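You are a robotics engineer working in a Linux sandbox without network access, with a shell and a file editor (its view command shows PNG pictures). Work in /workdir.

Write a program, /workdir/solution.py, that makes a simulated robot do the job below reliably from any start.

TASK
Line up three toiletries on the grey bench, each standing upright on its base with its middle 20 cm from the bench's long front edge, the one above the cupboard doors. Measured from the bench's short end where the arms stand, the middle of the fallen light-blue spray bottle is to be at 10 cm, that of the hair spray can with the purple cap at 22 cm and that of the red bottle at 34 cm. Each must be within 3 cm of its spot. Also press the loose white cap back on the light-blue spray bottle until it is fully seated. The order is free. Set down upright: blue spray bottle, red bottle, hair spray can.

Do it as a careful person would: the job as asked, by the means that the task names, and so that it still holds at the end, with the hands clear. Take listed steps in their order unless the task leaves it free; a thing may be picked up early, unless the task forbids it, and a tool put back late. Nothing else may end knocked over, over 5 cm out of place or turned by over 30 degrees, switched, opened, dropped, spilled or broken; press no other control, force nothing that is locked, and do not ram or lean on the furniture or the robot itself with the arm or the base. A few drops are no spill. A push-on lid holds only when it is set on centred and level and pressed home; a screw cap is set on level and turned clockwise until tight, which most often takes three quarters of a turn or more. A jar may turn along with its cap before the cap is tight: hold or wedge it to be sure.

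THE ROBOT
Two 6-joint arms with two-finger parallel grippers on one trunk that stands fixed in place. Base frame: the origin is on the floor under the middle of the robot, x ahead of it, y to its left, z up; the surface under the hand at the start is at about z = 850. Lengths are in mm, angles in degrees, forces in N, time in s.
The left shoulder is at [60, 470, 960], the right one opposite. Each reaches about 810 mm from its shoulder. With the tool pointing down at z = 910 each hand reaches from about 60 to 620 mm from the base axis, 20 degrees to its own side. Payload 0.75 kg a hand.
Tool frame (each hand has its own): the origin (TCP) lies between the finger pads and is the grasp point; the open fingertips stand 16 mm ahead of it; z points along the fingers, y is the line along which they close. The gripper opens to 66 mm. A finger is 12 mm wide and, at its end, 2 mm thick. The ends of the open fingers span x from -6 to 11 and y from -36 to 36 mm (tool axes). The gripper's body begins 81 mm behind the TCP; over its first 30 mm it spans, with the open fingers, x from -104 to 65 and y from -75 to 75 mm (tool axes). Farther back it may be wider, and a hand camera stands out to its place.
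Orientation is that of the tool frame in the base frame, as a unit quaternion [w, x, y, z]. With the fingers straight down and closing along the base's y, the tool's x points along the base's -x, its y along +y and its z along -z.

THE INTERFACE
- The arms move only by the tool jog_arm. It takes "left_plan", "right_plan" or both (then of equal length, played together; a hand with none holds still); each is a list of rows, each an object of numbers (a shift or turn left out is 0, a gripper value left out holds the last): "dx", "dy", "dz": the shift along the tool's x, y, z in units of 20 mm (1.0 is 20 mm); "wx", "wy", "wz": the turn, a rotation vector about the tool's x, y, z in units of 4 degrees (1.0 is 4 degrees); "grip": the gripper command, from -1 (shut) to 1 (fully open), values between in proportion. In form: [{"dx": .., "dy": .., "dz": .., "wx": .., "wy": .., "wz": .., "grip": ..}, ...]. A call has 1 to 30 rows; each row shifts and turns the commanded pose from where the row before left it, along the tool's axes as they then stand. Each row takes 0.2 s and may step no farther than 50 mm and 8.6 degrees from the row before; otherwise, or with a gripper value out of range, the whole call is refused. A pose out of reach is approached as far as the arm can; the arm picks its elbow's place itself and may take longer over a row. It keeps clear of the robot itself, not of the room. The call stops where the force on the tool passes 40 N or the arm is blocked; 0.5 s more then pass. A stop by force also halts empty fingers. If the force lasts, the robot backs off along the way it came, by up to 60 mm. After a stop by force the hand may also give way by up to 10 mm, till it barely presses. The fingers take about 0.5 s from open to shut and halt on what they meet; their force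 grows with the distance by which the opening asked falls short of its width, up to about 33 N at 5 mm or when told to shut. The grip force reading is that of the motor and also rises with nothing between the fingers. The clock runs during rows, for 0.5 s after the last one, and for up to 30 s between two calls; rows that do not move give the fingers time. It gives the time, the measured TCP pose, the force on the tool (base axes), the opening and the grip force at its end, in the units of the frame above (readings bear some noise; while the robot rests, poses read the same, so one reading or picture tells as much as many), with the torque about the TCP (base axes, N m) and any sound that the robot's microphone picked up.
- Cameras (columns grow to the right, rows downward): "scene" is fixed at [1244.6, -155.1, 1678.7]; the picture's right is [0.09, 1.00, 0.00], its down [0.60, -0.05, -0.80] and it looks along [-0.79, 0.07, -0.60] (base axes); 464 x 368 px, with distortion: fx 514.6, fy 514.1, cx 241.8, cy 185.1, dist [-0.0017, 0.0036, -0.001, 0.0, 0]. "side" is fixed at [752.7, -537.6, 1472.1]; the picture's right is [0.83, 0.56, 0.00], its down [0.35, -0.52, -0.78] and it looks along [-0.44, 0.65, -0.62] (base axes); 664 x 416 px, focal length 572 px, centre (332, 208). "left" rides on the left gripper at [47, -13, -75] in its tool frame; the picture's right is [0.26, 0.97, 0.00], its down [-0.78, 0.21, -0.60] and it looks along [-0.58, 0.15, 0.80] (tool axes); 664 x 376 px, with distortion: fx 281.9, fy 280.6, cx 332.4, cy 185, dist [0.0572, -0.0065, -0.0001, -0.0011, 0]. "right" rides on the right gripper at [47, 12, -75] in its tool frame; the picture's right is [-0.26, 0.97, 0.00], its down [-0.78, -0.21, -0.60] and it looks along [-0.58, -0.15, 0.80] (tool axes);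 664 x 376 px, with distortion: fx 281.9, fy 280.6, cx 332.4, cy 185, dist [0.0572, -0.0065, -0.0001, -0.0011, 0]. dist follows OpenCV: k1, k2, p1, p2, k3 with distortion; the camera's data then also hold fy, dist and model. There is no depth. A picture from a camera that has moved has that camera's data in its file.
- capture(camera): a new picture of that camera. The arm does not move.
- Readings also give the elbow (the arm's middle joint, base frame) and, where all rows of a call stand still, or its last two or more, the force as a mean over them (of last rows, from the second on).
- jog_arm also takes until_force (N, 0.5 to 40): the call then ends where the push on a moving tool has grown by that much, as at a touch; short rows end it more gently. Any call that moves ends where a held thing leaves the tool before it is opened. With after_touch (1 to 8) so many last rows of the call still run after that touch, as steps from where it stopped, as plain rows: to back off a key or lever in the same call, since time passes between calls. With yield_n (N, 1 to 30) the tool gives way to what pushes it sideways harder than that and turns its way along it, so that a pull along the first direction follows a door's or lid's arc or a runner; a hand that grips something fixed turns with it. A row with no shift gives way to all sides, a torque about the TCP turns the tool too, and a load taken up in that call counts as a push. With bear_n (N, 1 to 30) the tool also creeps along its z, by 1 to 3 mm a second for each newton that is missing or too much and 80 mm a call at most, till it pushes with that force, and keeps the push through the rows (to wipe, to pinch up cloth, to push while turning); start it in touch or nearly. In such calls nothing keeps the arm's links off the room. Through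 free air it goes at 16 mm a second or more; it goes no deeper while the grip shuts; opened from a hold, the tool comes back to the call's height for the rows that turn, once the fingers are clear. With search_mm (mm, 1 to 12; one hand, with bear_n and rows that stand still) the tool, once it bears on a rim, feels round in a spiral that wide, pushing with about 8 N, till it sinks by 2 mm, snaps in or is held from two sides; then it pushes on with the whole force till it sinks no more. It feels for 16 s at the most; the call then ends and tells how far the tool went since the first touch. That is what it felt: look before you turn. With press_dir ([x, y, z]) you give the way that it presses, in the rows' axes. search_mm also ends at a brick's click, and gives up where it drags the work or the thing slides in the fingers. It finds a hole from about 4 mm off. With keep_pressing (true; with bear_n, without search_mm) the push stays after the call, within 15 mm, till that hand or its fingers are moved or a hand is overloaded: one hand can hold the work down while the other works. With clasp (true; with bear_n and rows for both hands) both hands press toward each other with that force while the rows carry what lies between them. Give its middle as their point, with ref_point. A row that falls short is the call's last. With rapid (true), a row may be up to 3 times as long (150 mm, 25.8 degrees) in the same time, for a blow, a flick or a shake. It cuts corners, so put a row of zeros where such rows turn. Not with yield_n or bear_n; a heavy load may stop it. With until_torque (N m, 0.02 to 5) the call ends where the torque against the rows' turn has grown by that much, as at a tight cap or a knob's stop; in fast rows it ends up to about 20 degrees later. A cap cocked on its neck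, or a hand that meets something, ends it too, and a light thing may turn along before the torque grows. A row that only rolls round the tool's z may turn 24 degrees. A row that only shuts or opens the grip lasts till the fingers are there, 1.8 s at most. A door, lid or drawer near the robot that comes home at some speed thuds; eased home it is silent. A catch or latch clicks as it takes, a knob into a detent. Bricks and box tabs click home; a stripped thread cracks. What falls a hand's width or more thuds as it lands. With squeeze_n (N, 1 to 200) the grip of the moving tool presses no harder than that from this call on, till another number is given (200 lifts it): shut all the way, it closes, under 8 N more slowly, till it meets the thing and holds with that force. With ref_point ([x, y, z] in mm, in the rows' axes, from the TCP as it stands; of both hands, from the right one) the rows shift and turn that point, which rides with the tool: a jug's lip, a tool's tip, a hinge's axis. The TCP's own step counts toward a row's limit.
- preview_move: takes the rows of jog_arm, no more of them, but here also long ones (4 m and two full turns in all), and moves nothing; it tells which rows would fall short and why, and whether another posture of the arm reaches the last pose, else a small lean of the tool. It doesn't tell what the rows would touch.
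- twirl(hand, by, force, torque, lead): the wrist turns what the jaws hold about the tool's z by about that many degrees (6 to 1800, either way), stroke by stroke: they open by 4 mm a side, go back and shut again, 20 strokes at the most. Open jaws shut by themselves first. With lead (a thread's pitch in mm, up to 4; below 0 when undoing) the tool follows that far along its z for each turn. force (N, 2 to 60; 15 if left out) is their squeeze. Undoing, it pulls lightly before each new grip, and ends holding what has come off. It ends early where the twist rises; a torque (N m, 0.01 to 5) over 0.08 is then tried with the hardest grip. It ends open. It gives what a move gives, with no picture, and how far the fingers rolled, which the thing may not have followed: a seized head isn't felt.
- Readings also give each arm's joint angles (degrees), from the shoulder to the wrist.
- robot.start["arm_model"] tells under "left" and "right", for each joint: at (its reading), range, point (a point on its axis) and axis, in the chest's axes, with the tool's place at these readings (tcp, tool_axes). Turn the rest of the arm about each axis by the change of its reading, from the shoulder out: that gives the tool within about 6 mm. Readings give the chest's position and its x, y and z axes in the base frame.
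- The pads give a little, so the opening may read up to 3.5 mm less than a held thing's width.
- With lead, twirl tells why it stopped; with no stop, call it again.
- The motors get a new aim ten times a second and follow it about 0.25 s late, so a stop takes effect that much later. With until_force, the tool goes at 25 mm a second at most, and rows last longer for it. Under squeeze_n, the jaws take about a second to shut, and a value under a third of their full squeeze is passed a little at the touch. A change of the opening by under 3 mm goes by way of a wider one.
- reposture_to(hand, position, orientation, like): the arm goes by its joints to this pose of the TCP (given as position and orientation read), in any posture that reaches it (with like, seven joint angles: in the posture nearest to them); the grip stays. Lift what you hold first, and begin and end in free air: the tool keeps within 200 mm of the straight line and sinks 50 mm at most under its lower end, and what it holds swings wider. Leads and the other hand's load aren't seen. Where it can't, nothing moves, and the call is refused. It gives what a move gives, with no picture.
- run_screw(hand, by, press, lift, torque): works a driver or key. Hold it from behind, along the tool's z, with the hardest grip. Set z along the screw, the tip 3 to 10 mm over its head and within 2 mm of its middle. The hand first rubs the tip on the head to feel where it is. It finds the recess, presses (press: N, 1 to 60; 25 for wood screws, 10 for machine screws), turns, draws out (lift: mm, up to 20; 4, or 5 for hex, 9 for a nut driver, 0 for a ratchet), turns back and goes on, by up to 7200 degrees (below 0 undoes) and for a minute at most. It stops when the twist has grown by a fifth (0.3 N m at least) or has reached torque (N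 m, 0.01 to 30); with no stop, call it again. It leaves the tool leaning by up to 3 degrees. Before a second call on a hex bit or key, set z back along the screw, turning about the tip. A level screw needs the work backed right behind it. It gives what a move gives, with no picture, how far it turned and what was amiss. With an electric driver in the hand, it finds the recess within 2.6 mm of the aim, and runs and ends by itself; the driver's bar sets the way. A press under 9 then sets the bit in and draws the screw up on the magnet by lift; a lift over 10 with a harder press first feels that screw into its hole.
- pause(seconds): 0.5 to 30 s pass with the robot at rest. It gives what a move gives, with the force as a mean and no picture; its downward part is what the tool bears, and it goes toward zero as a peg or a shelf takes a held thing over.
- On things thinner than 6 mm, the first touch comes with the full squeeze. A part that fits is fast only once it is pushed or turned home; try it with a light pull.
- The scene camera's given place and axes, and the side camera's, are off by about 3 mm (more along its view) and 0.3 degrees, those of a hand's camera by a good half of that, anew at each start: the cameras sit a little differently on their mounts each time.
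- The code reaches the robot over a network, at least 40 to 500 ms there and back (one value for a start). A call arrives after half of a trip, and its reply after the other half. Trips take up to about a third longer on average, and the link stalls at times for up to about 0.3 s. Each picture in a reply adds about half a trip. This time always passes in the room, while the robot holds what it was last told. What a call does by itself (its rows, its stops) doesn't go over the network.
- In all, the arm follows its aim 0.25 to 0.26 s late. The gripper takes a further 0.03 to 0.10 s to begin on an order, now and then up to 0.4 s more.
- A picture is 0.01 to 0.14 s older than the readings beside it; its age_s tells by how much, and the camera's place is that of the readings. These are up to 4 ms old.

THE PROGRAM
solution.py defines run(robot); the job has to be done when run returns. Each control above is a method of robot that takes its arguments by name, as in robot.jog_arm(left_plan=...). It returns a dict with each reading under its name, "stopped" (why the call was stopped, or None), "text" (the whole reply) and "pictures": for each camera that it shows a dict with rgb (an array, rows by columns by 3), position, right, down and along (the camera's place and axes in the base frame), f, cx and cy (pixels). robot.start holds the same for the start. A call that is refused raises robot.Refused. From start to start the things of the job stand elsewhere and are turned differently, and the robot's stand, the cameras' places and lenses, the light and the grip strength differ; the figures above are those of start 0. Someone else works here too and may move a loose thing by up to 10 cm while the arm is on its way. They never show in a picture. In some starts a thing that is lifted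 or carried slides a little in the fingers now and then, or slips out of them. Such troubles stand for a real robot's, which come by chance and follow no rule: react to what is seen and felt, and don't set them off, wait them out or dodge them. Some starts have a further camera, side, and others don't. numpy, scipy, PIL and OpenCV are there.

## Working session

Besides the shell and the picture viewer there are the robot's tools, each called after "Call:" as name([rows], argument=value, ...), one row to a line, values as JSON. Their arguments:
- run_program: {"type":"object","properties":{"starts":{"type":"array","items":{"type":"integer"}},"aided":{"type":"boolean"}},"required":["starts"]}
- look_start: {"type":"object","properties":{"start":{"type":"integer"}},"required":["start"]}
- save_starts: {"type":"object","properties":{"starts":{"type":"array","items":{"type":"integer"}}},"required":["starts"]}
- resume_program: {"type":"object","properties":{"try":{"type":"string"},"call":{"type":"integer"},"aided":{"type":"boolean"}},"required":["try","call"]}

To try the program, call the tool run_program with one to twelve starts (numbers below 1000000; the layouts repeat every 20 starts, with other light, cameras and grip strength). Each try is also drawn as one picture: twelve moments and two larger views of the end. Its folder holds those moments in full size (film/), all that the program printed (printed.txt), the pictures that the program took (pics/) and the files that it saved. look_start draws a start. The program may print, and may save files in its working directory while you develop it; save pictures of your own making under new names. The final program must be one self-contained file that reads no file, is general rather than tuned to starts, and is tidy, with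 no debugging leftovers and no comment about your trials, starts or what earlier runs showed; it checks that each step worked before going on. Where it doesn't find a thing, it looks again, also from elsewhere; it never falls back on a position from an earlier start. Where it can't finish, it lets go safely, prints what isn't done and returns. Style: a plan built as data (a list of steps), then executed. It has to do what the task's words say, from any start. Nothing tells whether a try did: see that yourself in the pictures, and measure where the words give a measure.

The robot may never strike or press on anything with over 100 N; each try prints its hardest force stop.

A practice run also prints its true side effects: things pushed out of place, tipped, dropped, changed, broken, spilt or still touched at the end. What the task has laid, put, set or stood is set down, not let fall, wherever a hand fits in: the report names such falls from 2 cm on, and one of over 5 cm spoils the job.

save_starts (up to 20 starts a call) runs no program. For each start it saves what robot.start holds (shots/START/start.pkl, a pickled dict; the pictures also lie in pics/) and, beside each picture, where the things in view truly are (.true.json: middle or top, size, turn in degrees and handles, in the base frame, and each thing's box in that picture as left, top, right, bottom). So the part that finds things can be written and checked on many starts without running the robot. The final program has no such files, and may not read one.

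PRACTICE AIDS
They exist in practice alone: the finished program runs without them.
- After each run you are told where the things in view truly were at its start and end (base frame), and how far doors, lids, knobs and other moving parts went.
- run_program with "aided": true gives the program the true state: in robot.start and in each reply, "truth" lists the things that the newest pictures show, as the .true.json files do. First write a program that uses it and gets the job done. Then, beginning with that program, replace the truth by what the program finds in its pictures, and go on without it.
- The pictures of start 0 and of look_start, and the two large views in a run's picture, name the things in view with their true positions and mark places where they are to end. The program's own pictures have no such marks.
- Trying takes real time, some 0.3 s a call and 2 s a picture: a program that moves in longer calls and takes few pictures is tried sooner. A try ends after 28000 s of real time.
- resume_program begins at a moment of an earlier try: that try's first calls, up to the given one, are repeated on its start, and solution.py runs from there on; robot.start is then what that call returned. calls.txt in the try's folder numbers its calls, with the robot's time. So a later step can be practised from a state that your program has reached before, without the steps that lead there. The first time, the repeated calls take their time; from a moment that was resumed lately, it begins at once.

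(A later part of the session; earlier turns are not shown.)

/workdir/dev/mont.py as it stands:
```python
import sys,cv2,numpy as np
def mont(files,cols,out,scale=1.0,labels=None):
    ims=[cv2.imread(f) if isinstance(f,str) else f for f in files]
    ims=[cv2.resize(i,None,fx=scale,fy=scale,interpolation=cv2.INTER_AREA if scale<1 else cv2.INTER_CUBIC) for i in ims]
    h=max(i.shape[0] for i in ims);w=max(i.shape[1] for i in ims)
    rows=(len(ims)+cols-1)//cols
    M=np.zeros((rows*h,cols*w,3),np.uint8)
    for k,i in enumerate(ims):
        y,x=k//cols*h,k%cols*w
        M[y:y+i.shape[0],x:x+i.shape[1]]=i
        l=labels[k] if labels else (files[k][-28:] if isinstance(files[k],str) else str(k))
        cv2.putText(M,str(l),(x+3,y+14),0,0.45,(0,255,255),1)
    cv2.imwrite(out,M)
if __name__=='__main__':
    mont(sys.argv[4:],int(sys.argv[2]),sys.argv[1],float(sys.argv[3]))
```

```bash
cd /workdir; grep -h "  call" runs/005_start5/log.txt runs/005_start6/log.txt runs/005_start13/log.txt | grep stopped | cut -c1-250; echo; sed -n 1,45p runs/005_start5/log.txt | cut -c1-200
```

```text
  call 37 jog {} pos [244.4 -261.3 1109.4] F [3.5 0.7 1. ] open 65.8 0.1 the right upper arm leant on something, up to 42 N / hardest press of base, trunk or arm so far: 41 N / stopped in row 18 (right hand): the force on the tool passed its limit at
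  call 42 jog {} pos [245.2 -261.4 1114.7] F [2.6 -3. -8.1] open 65.8 0.1 the right upper arm leant on something, up to 40 N / hardest press of base, trunk or arm so far: 41 N / stopped in row 2 (right hand): the force on the tool passed its limit at
  call 47 jog {} pos [244.1 -261.7 1115.4] F [0.6 3. -6.6] open 65.8 0.0 the right upper arm leant on something, up to 41 N / hardest press of base, trunk or arm so far: 41 N / stopped in row 2 (right hand): the force on the tool passed its limit at 
  call 49 jog {} pos [240.8 -273.1 1149.9] F [2.5 -4.4 -5.4] open 65.8 0.1 the right upper arm leant on something, up to 41 N / hardest press of base, trunk or arm so far: 41 N / stopped in row 5 (right hand): the arm was blocked (upper arm on someth
  call 3 jog {} pos [259.6 -286.5 1117.5] F [0.2 -0.8 -1.7] open 66.0 0.0 the right upper arm leant on something, up to 50 N / hardest press of base, trunk or arm so far: 50 N / stopped in row 9 (right hand): the arm was blocked (upper arm on somethi
  call 11 jog {} pos [255.3 242.3 1129.8] F [-4.6 8.2 -11.3] open 66.0 0.0 the right upper arm leant on something, up to 42 N / hardest press of base, trunk or arm so far: 50 N / stopped in row 10 (right hand): the arm was blocked (upper arm on somet
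  call 67 jog {} pos [257.7 -283.1 1097. ] F [0.3 -1.9 -6.8] open 65.9 0.1 the right upper arm leant on something, up to 38 N / hardest press of base, trunk or arm so far: 50 N / stopped in row 17 (right hand): the force on the tool passed its limit 
  call 72 jog {} pos [258.2 -285.4 1104.6] F [9.4 -2.5 2.6] open 65.9 0.0 the right upper arm leant on something, up to 49 N / hardest press of base, trunk or arm so far: 50 N / stopped in row 2 (right hand): the force on the tool passed its limit at
  call 77 jog {} pos [255.9 -282.3 1105.9] F [-2.1 -2. -9.1] open 65.9 0.1 the right upper arm leant on something, up to 38 N / hardest press of base, trunk or arm so far: 50 N / stopped in row 3 (right hand): the force on the tool passed its limit a
  call 82 jog {} pos [262. -284.6 1105.1] F [5.8 -1.9 -5.2] open 65.9 0.1 the right upper arm leant on something, up to 60 N / hardest press of base, trunk or arm so far: 59 N / stopped in row 2 (right hand): the force on the tool passed its limit at
  call 87 jog {} pos [256.6 -284.1 1104.9] F [-0.9 -2.9 -9. ] open 65.9 0.1 the right upper arm leant on something, up to 39 N / hardest press of base, trunk or arm so far: 59 N / stopped in row 2 (right hand): the force on the tool passed its limit 
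  call 3 jog {} pos [263.1 -286.3 1118.2] F [3.1 -3.7 -5.9] open 66.0 0.1 the right upper arm leant on something, up to 55 N / hardest press of base, trunk or arm so far: 54 N / stopped in row 9 (right hand): the arm was blocked (upper arm on somethi
  call 11 jog {} pos [253. 240. 1134.8] F [-4. 7.9 -10. ] open 66.0 0.1 the right upper arm leant on something, up to 45 N / hardest press of base, trunk or arm so far: 54 N / stopped in row 10 (right hand): the arm was blocked (upper arm on somethin
  call 56 jog {} pos [331.7 -303.2 1294.8] F [-4.1 -1. -6.6] open 65.6 0.0 the right upper arm leant on something, up to 34 N / hardest press of base, trunk or arm so far: 54 N / stopped in row 18 (right hand): the arm was blocked (upper arm on somet
  call 58 jog {} pos [332.8 -320.4 1305.5] F [9.4 -6.1 6.2] open 65.6 0.0 the right upper arm leant on something, up to 51 N / hardest press of base, trunk or arm so far: 54 N / stopped in row 4 (right hand): the arm was blocked (upper arm on somethi

  glance 0 | red [-3.4 -2. -0.5] yaw-1 | can [-1. -2.5 0. ] | spray [-1.8 -2.7 0.6] ax[57. -0. -0.]/[57. 0. 0.] t90 | cap [-1. -3.2 0.5] 
  call 3 jog {} pos [252.8 -290.3 1119.2] F [12. 14.8 11.1] open 66.1 0.1 the right upper arm leant on something, up to 13 N
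    travel 3 +1 miss [-0.3 -0.1 -0. 2.8 -0.3 -0.8] 0.0s q [44. -35. 114. -1. 73. 2.]
  call 4 jog {} pos [249.1 252.3 1123.8] F [6.7 -7.3 7.5] open 66.1 0.0 the right upper arm leant on something, up to 16 N
    travel 4 +1 miss [-0.8 -0.8 0.1 -0.9 2.3 3.8] 0.0s q [50. -31. 111. -1. 71. 2.]
  find_things 8 | red [4.4 -1.4 -0.5] yaw-1 | can [4.4 -1.2 0.3] | spray [3.6 -1.3 0.6] ax[57. -0. -0.]/None t90 | cap [3.7 -1.5 0.2] 
    errs {'right': array([2.8, 4. , -1.7, -2.8, -0.5, -0.1]), 'left': array([-4.6, -1.5, 1.2, -1.1, -8.4, 8.7])} bench (array([324.9, 129.8]), 0.0)
> pick ('red', array([664.9, -70.2, 850. ]), None) call 8
  call 9 jog {} pos [523.8 2.2 1062.8] F [-2.3 -0.2 2.1] open 66.1 0.1 the right upper arm leant on something, up to 19 N
    travel 9 +2 miss [0.2 -0.4 -0.1 1.8 -0.8 4. ] 0.5s q [38. 32. 78. -102. -31. 84.]
  check_undisturbed 10 
  sight 12 | red [2.8 -0.4 -0.5] yaw-2 err [4.5 3.1 -8. 17.7 -13.6 7.3] 
    slide 14 +1 miss [0.1 -0.2 -0.1 0.6 0.8 0.2]
  sight 14 | red [3.2 0.1 -0.5] yaw-3 err [4.1 3.2 -7.8 16.9 -13.9 6.3] 
    slide 16 +1 miss [-0.1 -0.2 0. 0.9 0.8 1.5]
  sight 16 | red [2.7 0. -0.5] yaw-1 err [4.6 3.4 -8. 17.6 -14.2 7.6] 
    slide 18 +1 miss [0.2 -0.3 -0.1 2. 0.4 2.4]
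  call 19 jog {} pos [506.9 80.9 970.2] F [-0.9 -0.3 2.6] open 33.9 33.0 
    slide 20 +1 miss [-0.6 0.5 0.2 0.5 1.1 -8. ]
  sight_held 20 | red [0.3 1.1 -1.5] ax[0. 1. 57.]/[3. -1. 57.] t3 yaw4 err [4.6 3.4 -8. 17.6 -14.2 7.6] inhand [119.5 0. 45.5] ax [-53.3 0. -20.9]
  transfer right cost 4.7 pitch 22 h 125
> set_down ('red', array([664.9, -70.2, 850. ]), None) call 21
    travel 22 +1 miss [0.4 0.4 -0.1 0.1 -0.7 -1.8] 0.2s q [40. 43. 61. -69. 19. 70.]
  sight_held 22 | red [11.3 5.8 16.9] ax[-3. -2. 57.]/[0. -4. 57.] t4 yaw11 err [4.6 3.4 -8. 17.6 -14.2 7.6] inhand [113.9 -0.5 50.2] ax [-51.9 -1.1 -24.3]
  locate_held 23 | red [3.7 -0.6 -0.3] ax[-1. -4. 57.]/[0. -3. 57.] t4 yaw2 err [5.8 5.8 -7.9 11.8 -21.6 -9.6] inhand [113.9 -0.5 50.2] ax [-51.9 -1.1 -24.3]
    slide 27 +1 miss [0.2 0.5 -0.4 0.6 -0.5 -0.7]
  sight_held 27 | red [3.8 -0.8 -1.7] ax[-0. -1. 57.]/[1. 0. 57.] t1 yaw9 err [5.8 5.8 -7.9 11.8 -21.6 -9.6] inhand [116. 0.9 51.6] ax [-51.5 -1.4 -25.1]
  locate_held 28 | red [3. -0. -0.9] ax[0. -0. 57.]/[1. 0. 57.] t1 yaw1 err [5.1 6.1 -7.9 11.2 -20.3 -8.8] inhand [116. 0.9 51.6] ax [-51.5 -1.4 -25.1]
    slide 32 +0 miss [0.1 0.1 -0.4 -1.8 1.1 -2.4]
  call 32 jog {'bear_n': 3.0} pos [657.9 -43.7 984.7] F [1.8 3.6 6.3] open 33.9 33.0 
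  call 35 rep {} pos [657.5 -44.8 973.1] F [1.8 1.6 3.8] open 65.8 0.0 
    slide 36 +1 miss [-0.7 0.8 -0.1 0.1 -0.3 -9.7]
> check_stands ('red', array([664.9, -70.2, 850. ]), None) call 36
  call 37 jog {} pos [244.4 -261.3 1109.4] F [3.5 0.7 1. ] open 65.8 0.1 the right upper arm leant on something, up to 42 N / hardest press of base, trunk or arm so far: 41 N / stopped in row 18 (righ
    travel 37 +1 miss [-2.8 2.9 0.3 5.6 8.4 -19.4] 0.5s q [55. -30. 113. -10. 74. 4.]
PRINT Setback: the right arm was stopped
> recover call 37
  call 38 jog {} pos [244.5 -261.3 1109.4] F [4.4 1.2 -0.3] open 65.8 0.0 the right upper arm leant on something, up to 18 N / hardest press of base, trunk or arm so far: 41 N
  call 39 jog {} pos [238. -270.5 1140.9] F [18.1 7.7 -5.5] open 65.8 0.0 the right upper arm leant on something, up to 28 N / hardest press of base, trunk or arm so far: 41 N
    slide 39 +1 miss [-1.1 0.7 -0.5 5.6 1.6 -5.1]
  glance 39 | red [3. -1.1 -0.6] yaw-3 | can [4. -1.4 0.3] | spray [2.7 -1.3 0.6] ax[57. -0. 0.]/None t90 | cap [4.1 -1.5 0.2] 
  call 42 jog {} pos [245.2 -261.4 1114.7] F [2.6 -3. -8.1] open 65.8 0.1 the right upper arm leant on something, up to 40 N / hardest press of base, trunk or arm so far: 41 N / stopped in row 2 (righ
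    travel 42 +1 miss [-2.8 2.5 0.5 6.4 8.3 -14.1] 0.0s q [55. -30. 112. -10. 75. 4.]
PRINT Setback: the right arm was stopped
> recover call 42
```

```bash
cd /workdir && ls runs/005_start13/pics | head -30 | tr '\n' ' '; python3 dev/mont.py pics/m.png 3 1.3 runs/005_start13/film/$(ls runs/005_start13/film | sed -n 2p) runs/005_start5/film/$(ls runs/005_start5/film | sed -n 12p) runs/005_start6/film/$(ls runs/005_start6/film | sed -n 12p) shots/13/pics/000_side.png shots/5/pics/000_side.png shots/9/pics/000_scene.png
```

```text
000_left.json 000_left.png 000_right.json 000_right.png 000_scene.json 000_scene.png 000_side.json 000_side.png 001_scene.json 001_scene.png 002_side.json 002_side.png 009_scene.json 009_scene.png 010_side.json 010_side.png 016_scene.json 016_scene.png 017_side.json 017_side.png 019_scene.json 019_scene.png 020_side.json 020_side.png 021_right.json 021_right.png 022_left.json 022_left.png 027_scene.json 027_scene.png 
```

View /workdir/pics/m.png

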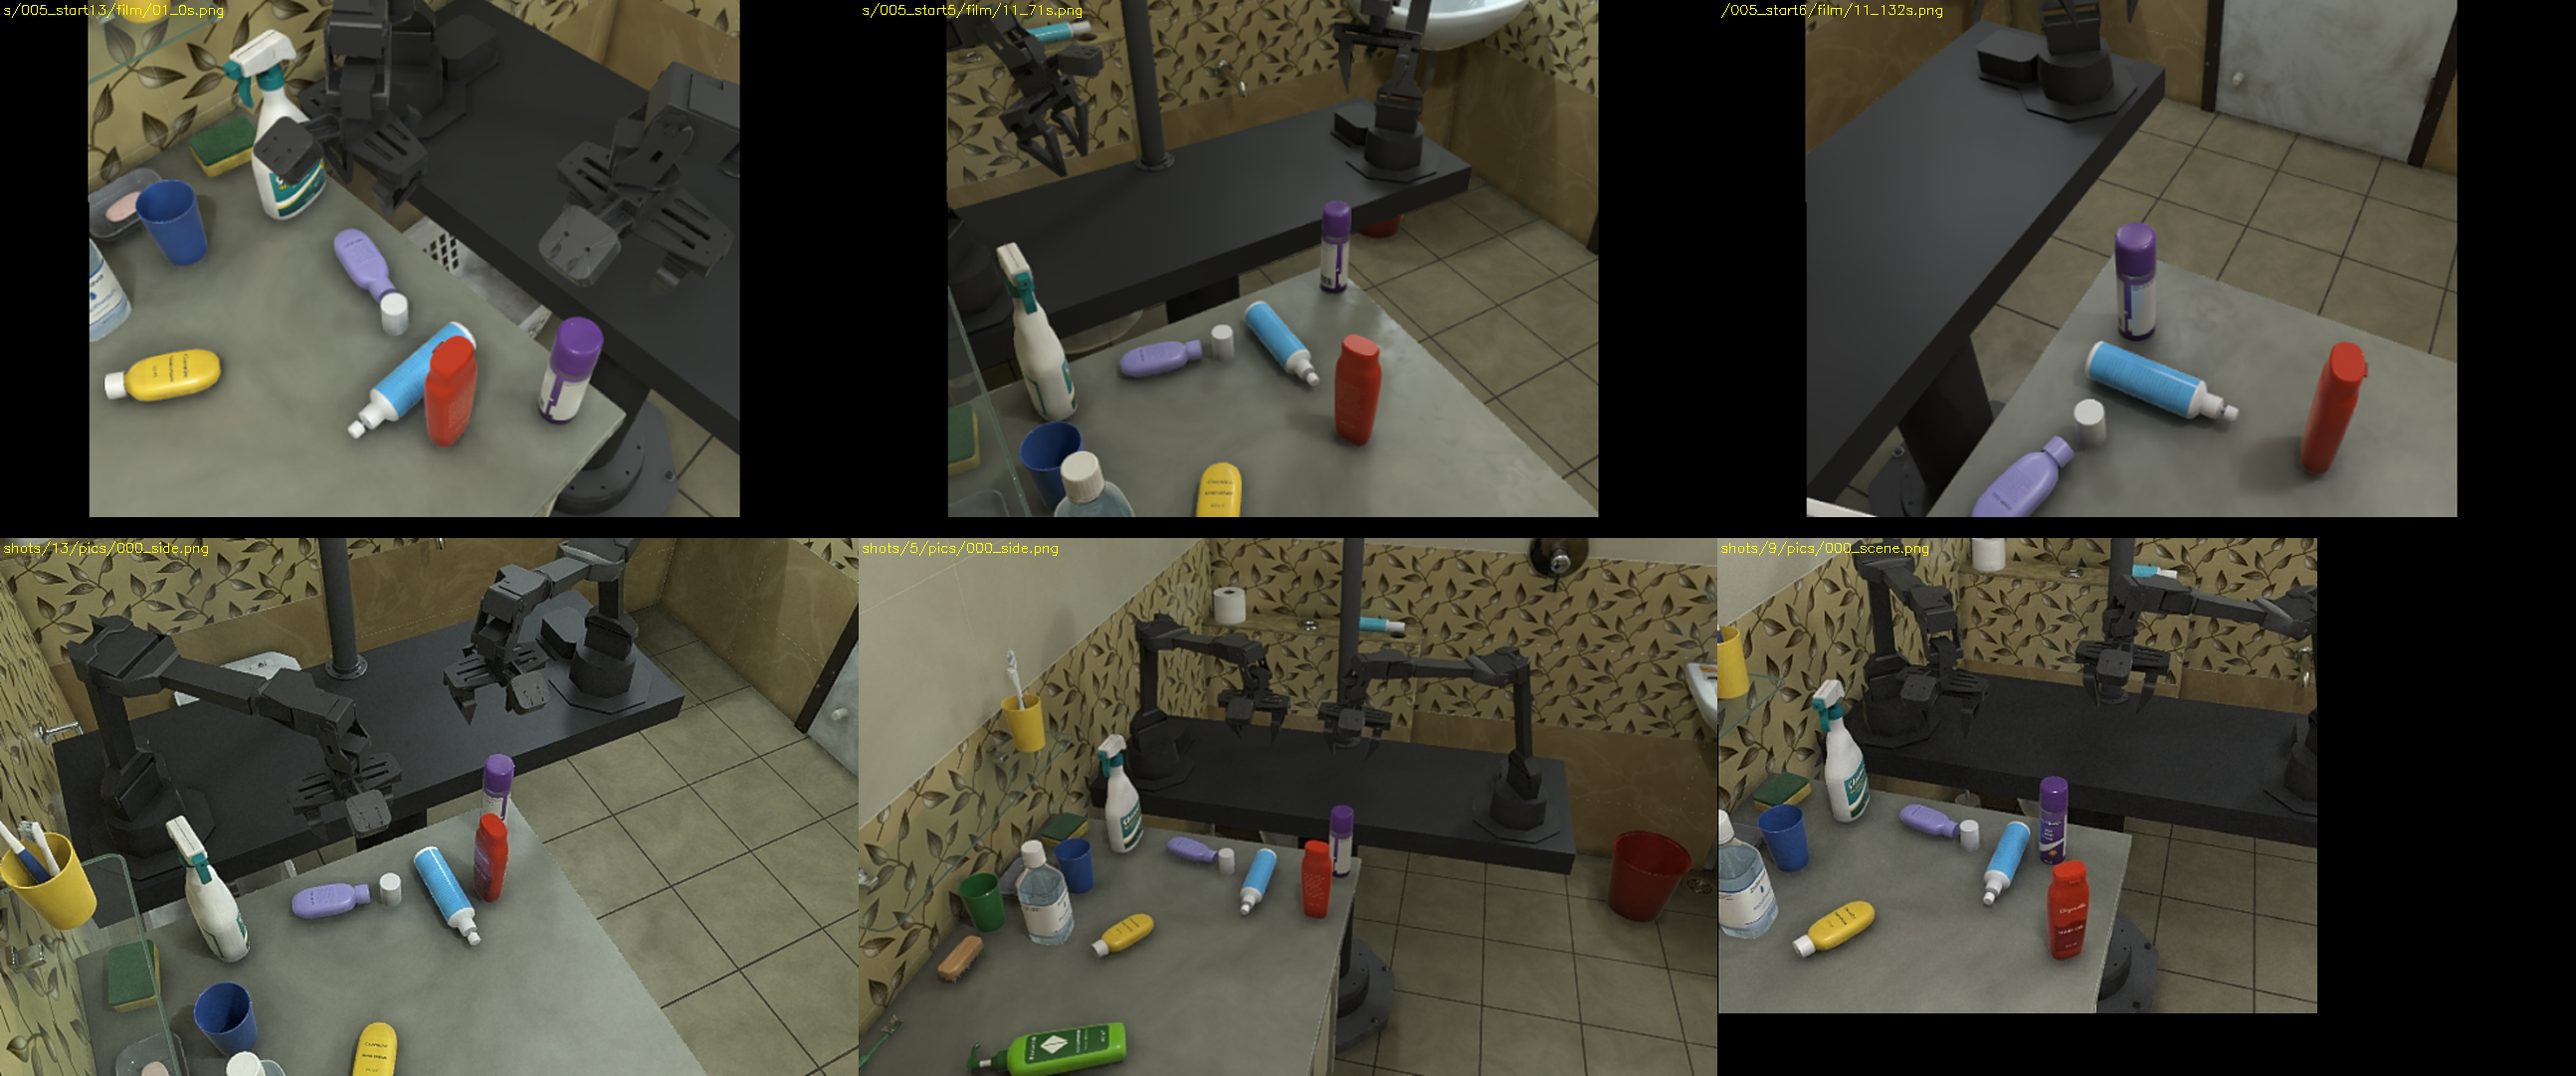

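```bash
cd /workdir && wc -l dev/p*.py dev/hooks.py && cat dev/build.sh
```

```text
  220 dev/p1_geom.py
  142 dev/p2_shapes.py
  461 dev/p3_vision.py
  207 dev/p4_plan.py
  223 dev/p5_arm.py
  268 dev/p6_job.py
   83 dev/hooks.py
 1604 total
cd /workdir
cat dev/p[0-9]_*.py > dev/lib.py
if [ "$1" = dev ]; then cat dev/lib.py dev/hooks.py > solution.py; fi
if [ "$1" = final ]; then cp dev/lib.py solution.py; fi
```

```bash
cd /workdir && cat dev/p1_geom.py dev/p2_shapes.py
```

```text
"""Line up three toiletries on the bench and press the cap back on the spray bottle.

Things are found by fitting outline models to the pictures. Grasps and paths are chosen
against a collision model, and every grasp is aimed with the hand's own camera.
Lengths are in mm, angles in degrees, poses are 4 x 4 matrices in the base frame.
"""
import math
from collections import namedtuple

import cv2
import numpy as np
from scipy.sparse.csgraph import dijkstra
from scipy.spatial import ConvexHull
from scipy.spatial.transform import Rotation

BENCH_Z = 850.0
UP = np.array([0.0, 0.0, 1.0])


# ---------------------------------------------------------------- geometry

def unit(v):
    return v / np.maximum(np.linalg.norm(v, axis=-1, keepdims=True), 1e-9)


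def wrap(angle):
    return (angle + 180.0) % 360.0 - 180.0


def ramp(x, zero, one):
    return np.clip((x - zero) / (one - zero), 0.0, 1.0)


def rotation(vector):
    return Rotation.from_rotvec(np.radians(vector)).as_matrix()


def rotation_vector(matrix):
    return np.degrees(Rotation.from_matrix(matrix).as_rotvec())


def about_y(angle):
    c, s = math.cos(math.radians(angle)), math.sin(math.radians(angle))
    return np.array([[c, 0.0, s], [0.0, 1.0, 0.0], [-s, 0.0, c]])


def about_z(angle):
    c, s = math.cos(math.radians(angle)), math.sin(math.radians(angle))
    return np.array([[c, -s, 0.0], [s, c, 0.0], [0.0, 0.0, 1.0]])


def turn_between(a, b):
    """The shortest rotation that takes the unit vector a to the unit vector b."""
    axis = np.cross(a, b)
    return rotation(unit(axis) * math.degrees(math.atan2(np.linalg.norm(axis), a @ b)))


def angle_between(a, b):
    return math.degrees(math.acos(np.clip(a @ b, -1.0, 1.0)))


def heading(v):
    return math.degrees(math.atan2(v[1], v[0]))


def make_pose(matrix, position):
    pose = np.eye(4)
    pose[:3, :3], pose[:3, 3] = matrix, position
    return pose


def inverse(pose):
    return make_pose(pose[:3, :3].T, -pose[:3, :3].T @ pose[:3, 3])


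def apply(pose, points):
    return np.asarray(points, float) @ pose[:3, :3].T + pose[:3, 3]


def shifted(pose, shift):
    return make_pose(pose[:3, :3], pose[:3, 3] + shift)


def turned(pose, matrix, pivot):
    return make_pose(matrix @ pose[:3, :3], pivot + matrix @ (pose[:3, 3] - pivot))


def difference(a, b):
    """The turn and the shift (base axes) that lead from pose b to pose a."""
    return np.r_[rotation_vector(a[:3, :3] @ b[:3, :3].T), a[:3, 3] - b[:3, 3]]


def displaced(pose, change):
    return make_pose(rotation(change[:3]) @ pose[:3, :3], pose[:3, 3] + change[3:])


def gap(a, b):
    """Distance and angle from one pose to another."""
    cosine = (np.sum(a[:3, :3] * b[:3, :3]) - 1.0) / 2.0
    return np.linalg.norm(a[:3, 3] - b[:3, 3]), math.degrees(math.acos(np.clip(cosine, -1.0, 1.0)))


def straight_line(a, b, step_mm, step_deg):
    """Poses from a (left out) to b."""
    distance, angle = gap(a, b)
    count = max(1, math.ceil(max(distance / step_mm, angle / step_deg)))
    turn = rotation_vector(a[:3, :3].T @ b[:3, :3])
    return [make_pose(a[:3, :3] @ rotation(t * turn), (1 - t) * a[:3, 3] + t * b[:3, 3])
            for t in np.arange(1, count + 1) / count]


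def aim(yaw, pitch):
    """Tool axes: fingers toward yaw, pitched down by pitch, closing level, camera underneath."""
    return about_z(yaw) @ about_y(90.0 + pitch)


# ---------------------------------------------------------------- the robot's body

class Hull:
    """A convex part, kept as its planes and as points along its edges."""

    def __init__(self, near, far, spacing=18.0):
        """near and far are rectangles (x0, x1, y0, y1, z)."""
        rings = [np.array([(x0, y0, z), (x1, y0, z), (x1, y1, z), (x0, y1, z)], float)
                 for x0, x1, y0, y1, z in (near, far)]
        self.planes = ConvexHull(np.vstack(rings)).equations
        edges = list(zip(*rings)) + [(r[i], r[i - 1]) for r in rings for i in range(4)]
        points = [np.linspace(a, b, 2 + int(np.linalg.norm(a - b) / spacing)) for a, b in edges]
        self.points = np.unique(np.vstack(points).round(2), axis=0)

    def hides(self, eye, points, margin):
        """Which of the rays from the eye to the points (own axes) pass through the part."""
        start = self.planes[:, :3] @ eye + self.planes[:, 3] - margin
        slope = (points - eye) @ self.planes[:, :3].T
        with np.errstate(divide="ignore", invalid="ignore"):
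            crossing = -start / slope
        enter = np.where(slope < 0, crossing, 0.0).max(axis=1)
        leave = np.where(slope >= 0, crossing, 1.0).min(axis=1)
        return (np.maximum(enter, 0.0) < np.minimum(leave, 1.0))


def box(x0, x1, y0, y1, z0, z1, spacing=18.0):
    return Hull((x0, x1, y0, y1, z0), (x0, x1, y0, y1, z1), spacing)


FULL_OPENING = 66.0
FINGER = [Hull((-6, 7, 0, 2, 16), (-23, 34, 0, 25, -52), 12.0), box(-23, 30, 0, 25, -81, -52)]
HAND = [box(-24, 24, -78, 78, -107, -81), box(-32, 24, -24, 24, -150, -107),
        box(-105, -32, -23, 23, -143, -99), box(-42, 30, -34, 34, -228, -150)]
HAND_CAMERA = box(24, 65, -22, 22, -94, -72)
FOREARM = box(-26, 26, -34, 34, -20, 300, 30.0)
UPPER_ARM = box(-25, 70, -34, 34, 60, 325, 40.0)
LINK_POINTS = np.vstack([part.points for part in HAND + [HAND_CAMERA]])
FINGER_POINTS = np.vstack([part.points for part in FINGER])


class Kinematics:
    """Closed-form model of one six-joint arm with a spherical wrist."""

    ELBOW = np.array([60.0, 0.0, 300.0])
    FOREARM = 300.0
    TOOL = 200.0
    MOVING = [0, 1, 3, 4, 5, 6]

    def __init__(self, model, chest):
        self.shoulder = np.array(chest) + model["point"][1]
        self.sign = math.copysign(1.0, model["axis"][0][2])
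        self.limits = np.array(model["range"])[self.MOVING]

    def frames(self, q):
        """Poses of the upper arm, the forearm and the tool."""
        upper = about_z(self.sign * q[0]) @ about_y(q[1])
        fore = upper @ about_y(q[2]) @ about_z(self.sign * q[3])
        tool = fore @ about_y(q[4]) @ about_z(self.sign * q[5])
        elbow = self.shoulder + upper @ self.ELBOW
        tcp = elbow + self.FOREARM * fore[:, 2] + self.TOOL * tool[:, 2]
        return make_pose(upper, self.shoulder), make_pose(fore, elbow), make_pose(tool, tcp)

    def tool(self, q):
        return self.frames(q)[2]

    def spare_reach(self, pose):
        wrist = pose[:3, 3] - self.TOOL * pose[:3, 2] - self.shoulder
        return np.linalg.norm(self.ELBOW) + self.FOREARM - np.linalg.norm(wrist)

    def postures(self, pose, margin=3.0):
        """The joint angles that give this tool pose: none, one or two sets."""
        wrist = pose[:3, 3] - self.TOOL * pose[:3, 2] - self.shoulder
        a, b, d = np.linalg.norm(self.ELBOW), self.FOREARM, np.linalg.norm(wrist)
        if not 100.0 < d < a + b - 0.5:
            return []
        offset = math.degrees(math.atan2(self.ELBOW[0], self.ELBOW[2]))
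        waist = heading(wrist)
        lean = angle_between(wrist / d, UP) - math.degrees(math.acos((a * a + d * d - b * b) / (2 * a * d)))
        bend = 180.0 - math.degrees(math.acos((a * a + b * b - d * d) / (2 * a * b)))
        m = (about_z(waist) @ about_y(lean + bend)).T @ pose[:3, :3]
        roll, pitch, spin = heading(m[:, 2]), angle_between(m[:, 2], UP), heading((-m[2, 0], m[2, 1]))
        found = [np.array([self.sign * waist, lean - offset, bend + offset, wrap(self.sign * roll + flip),
                           -pitch if flip else pitch, wrap(self.sign * spin + flip)]) for flip in (0, 180)]
        return [q for q in found
                if np.all(q > self.limits[:, 0] + margin) and np.all(q < self.limits[:, 1] - margin)]

    def nearest_posture(self, pose, q, margin=3.0):
        return min(self.postures(pose, margin), key=lambda other: np.abs(other - q).sum(), default=None)

    def parts(self, q, opening):
        """(pose, hull) of each convex part; the hand camera is left out."""
        upper, fore, tool = self.frames(q)
        sides = [tool @ make_pose(np.diag([1.0, s, 1.0]), (0.0, s * opening / 2, 0.0)) for s in (1, -1)]
        return ([(upper, UPPER_ARM), (fore, FOREARM)] + [(tool, part) for part in HAND]
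                + [(side, part) for side in sides for part in FINGER])

    def points(self, q, opening):
        """Points on the arm's surface: those of the links, and those of the fingers."""
        upper, fore, tool = self.frames(q)
        finger = FINGER_POINTS + (0.0, opening / 2, 0.0)
        links = [apply(upper, UPPER_ARM.points), apply(fore, FOREARM.points), apply(tool, LINK_POINTS)]
        return np.vstack(links), apply(tool, np.vstack([finger, finger * (1, -1, 1)]))


# ---------------------------------------------------------------- the things

class Shape:
    """A stack of rounded sections along z, with the colour of each band between them."""

    SIDES = 40

    def __init__(self, sections, power=2.0, creases=()):
        """sections: (z, half width, half depth, colour up to the next section)."""
        z, a, b, _ = zip(*sections)
        self.levels, self.wide, self.deep, self.power = np.array(z), np.array(a), np.array(b), power
        self.height, self.radius, self.thin = z[-1], max(a), max(b)
        self.round = power == 2.0
        rings, self.bands = [(0.0, 0.01, 0.01)], [sections[0][3]]
        for low, high in zip(sections, sections[1:]):
            count = math.ceil((high[0] - low[0]) / 6.0)
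            rings += list(np.linspace(low[:3], high[:3], count, endpoint=False))
            self.bands += [low[3]] * count
        rings = np.array(rings + [sections[-1][:3], (z[-1], 0.01, 0.01)])
        self.bands = np.array(self.bands + [sections[-1][3]])
        around = np.linspace(0, 2 * np.pi, self.SIDES, endpoint=False)
        c, s = np.cos(around), np.sin(around)
        scale = (np.abs(c) ** power + np.abs(s) ** power) ** (-1 / power)
        grid = np.stack([np.outer(rings[:, 1], c * scale), np.outer(rings[:, 2], s * scale),
                         np.outer(rings[:, 0], np.ones(self.SIDES))], axis=-1)
        following = np.roll(grid, -1, axis=1)
        self.hull = grid[np.r_[1:len(grid) - 2:3, -2], ::4].reshape(-1, 3)
        self.centres = ((grid[:-1] + grid[1:] + following[:-1] + following[1:]) / 4).reshape(-1, 3)
        self.normals = unit(np.cross(following[:-1] - grid[1:], following[1:] - grid[:-1])).reshape(-1, 3)
        face = np.arange(len(self.centres)).reshape(-1, self.SIDES)
        self.colours = np.repeat(self.bands, self.SIDES)
        self.starts = np.vstack([grid[1:-2].reshape(-1, 3), grid[1:-1].reshape(-1, 3)])
        self.ends = np.vstack([grid[2:-1].reshape(-1, 3), following[1:-1].reshape(-1, 3)])
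        self.faces = np.array([np.concatenate([face[1:-1].ravel(), face[:-1].ravel()]),
                               np.concatenate([np.roll(face, 1, axis=1)[1:-1].ravel(), face[1:].ravel()])])
        self.marked = np.isin(self.starts[:, 2], creases) & (self.starts[:, 2] == self.ends[:, 2])

    def outline(self, eye):
        """The edges that show from the eye: starts, ends, a point on the face each bounds, its colour."""
        facing = np.sum(self.normals * (eye - self.centres), axis=1) > 0
        first, second = facing[self.faces]
        shown = (first != second) | (self.marked & first & second)
        stronger = np.isin(self.colours[self.faces[0]], ("blue", "purple"))
        face = np.where(first & (stronger | ~second), self.faces[0], self.faces[1])[shown]
        inner = self.centres[face] - np.where((first != second)[shown, None], self.normals[face], 0.0)
        return self.starts[shown], self.ends[shown], inner, self.colours[face]

    def contains(self, points, margin):
        z = points[..., 2]
        a = np.interp(z, self.levels, self.wide) + margin
        b = np.interp(z, self.levels, self.deep) + margin
        inside = np.abs(points[..., 0] / a) ** self.power + np.abs(points[..., 1] / b) ** self.power < 1
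        return inside & (z > -margin) & (z < self.height + margin)

    def distance(self, points):
        """About how far the points (own axes) lie outside."""
        z = points[:, 2]
        flat = self.radius - self.thin
        side = np.hypot(np.maximum(np.abs(points[:, 0]) - flat, 0.0), points[:, 1]) - self.thin
        end = np.maximum(-z, z - self.height)
        return np.hypot(np.maximum(side, 0.0), np.maximum(end, 0.0)) + np.minimum(np.maximum(side, end), 0.0)


def turned_shape(sections, creases=()):
    return Shape([(z, r, r, colour) for z, r, colour in sections], creases=creases)


SPRAY = turned_shape([(0, 20.0, "white"), (2.5, 22.5, "white"), (7, 22.6, "blue"), (132.3, 22.6, "white"),
                      (136.6, 20.5, "white"), (141.6, 14.0, "white"), (142, 12.2, "white"), (161, 12.2, "white"),
                      (161.8, 11.3, "none"), (162, 3.0, "none"), (166.8, 3.0, "none"), (167, 7.6, "white"),
                      (181, 7.6, "white")], creases=(7, 132.3))
CAP = turned_shape([(0, 16.3, "white"), (49, 16.4, "bright")], creases=(49,))
CAP_SEAT = 142.5
CAPPED = turned_shape([(0, 20.0, "white"), (2.5, 22.5, "white"), (7, 22.6, "blue"), (132.3, 22.6, "white"),
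                       (136.6, 20.5, "white"), (CAP_SEAT, 16.3, "white"), (CAP_SEAT + 49, 16.4, "bright")],
                      creases=(7, 132.3))
CAN = turned_shape([(0, 22.0, "none"), (3, 23.0, "purple"), (12, 23.2, "print"), (108, 23.2, "purple"),
                    (118, 23.2, "none"), (123, 23.4, "purple"), (160, 23.2, "purple"),
                    (163.7, 21.8, "purple"), (165.2, 18.5, "purple")], creases=(123,))
RED = Shape([(0, 22.5, 11.5, "red"), (3, 24.7, 13.8, "red"), (10, 25.7, 15.0, "red"), (30, 26.8, 15.7, "red"),
             (60, 28.5, 16.3, "red"), (100, 30.7, 16.9, "red"), (124, 30.8, 17.2, "red"), (137, 28.8, 16.9, "red"),
             (150, 24.5, 15.7, "red"), (160, 23.8, 15.3, "red"), (172, 23.5, 15.2, "red"),
             (176, 21.3, 13.4, "gloss")], power=2.9, creases=(176,))


class Thing:
    """What is believed about one thing. Its pose has the origin at its base and z along its axis."""

    def __init__(self, name, shape, colour, band):
        self.name, self.shape, self.colour, self.band = name, shape, colour, band
        self.pose = None
        self.resting = True

    @property
    def axis(self):
        return self.pose[:3, 2]

    @property
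    def upright(self):
        return self.axis[2] > 0.9

    @property
    def middle(self):
        return self.at(self.shape.height / 2)

    def at(self, height):
        return self.pose[:3, 3] + height * self.axis

    def standing(self, x, y, yaw=0.0):
        return make_pose(about_z(yaw), (x, y, BENCH_Z))

    def lying(self, x, y, yaw):
        """Flat on the bench, with its middle over x, y and its top toward yaw."""
        axes = about_z(yaw) @ about_y(90.0) @ about_z(90.0)
        return make_pose(axes, np.array([x, y, BENCH_Z + self.shape.thin]) - self.shape.height / 2 * axes[:, 2])

    def copy_at(self, pose):
        other = Thing(self.name, self.shape, self.colour, self.band)
        other.pose, other.resting = pose, self.resting
        return other

    def distance(self, points):
        return self.shape.distance(apply(inverse(self.pose), points))

    def hides(self, eye, points, margin):
        local = inverse(self.pose)
        eye, points = apply(local, eye), apply(local, points)
        rays = unit(eye - points)
        nearest = np.sum(((0, 0, self.shape.height / 2) - points) * rays, axis=1)
        steps = nearest[:, None] + np.linspace(-0.55, 0.55, 45) * self.shape.height
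        between = (steps > 2.0) & (steps < np.linalg.norm(eye - points, axis=1)[:, None])
        probes = points[:, None] + steps[..., None] * rays[:, None]
        return (self.shape.contains(probes, margin) & between).any(axis=1)


def the_things():
    return {"red": Thing("red bottle", RED, "red", (10, 165)),
            "can": Thing("hair spray can", CAN, "purple", (127, 160)),
            "spray": Thing("blue spray bottle", SPRAY, "blue", (12, 128)),
            "cap": Thing("white cap", CAP, "bright", (49, 49))}
```

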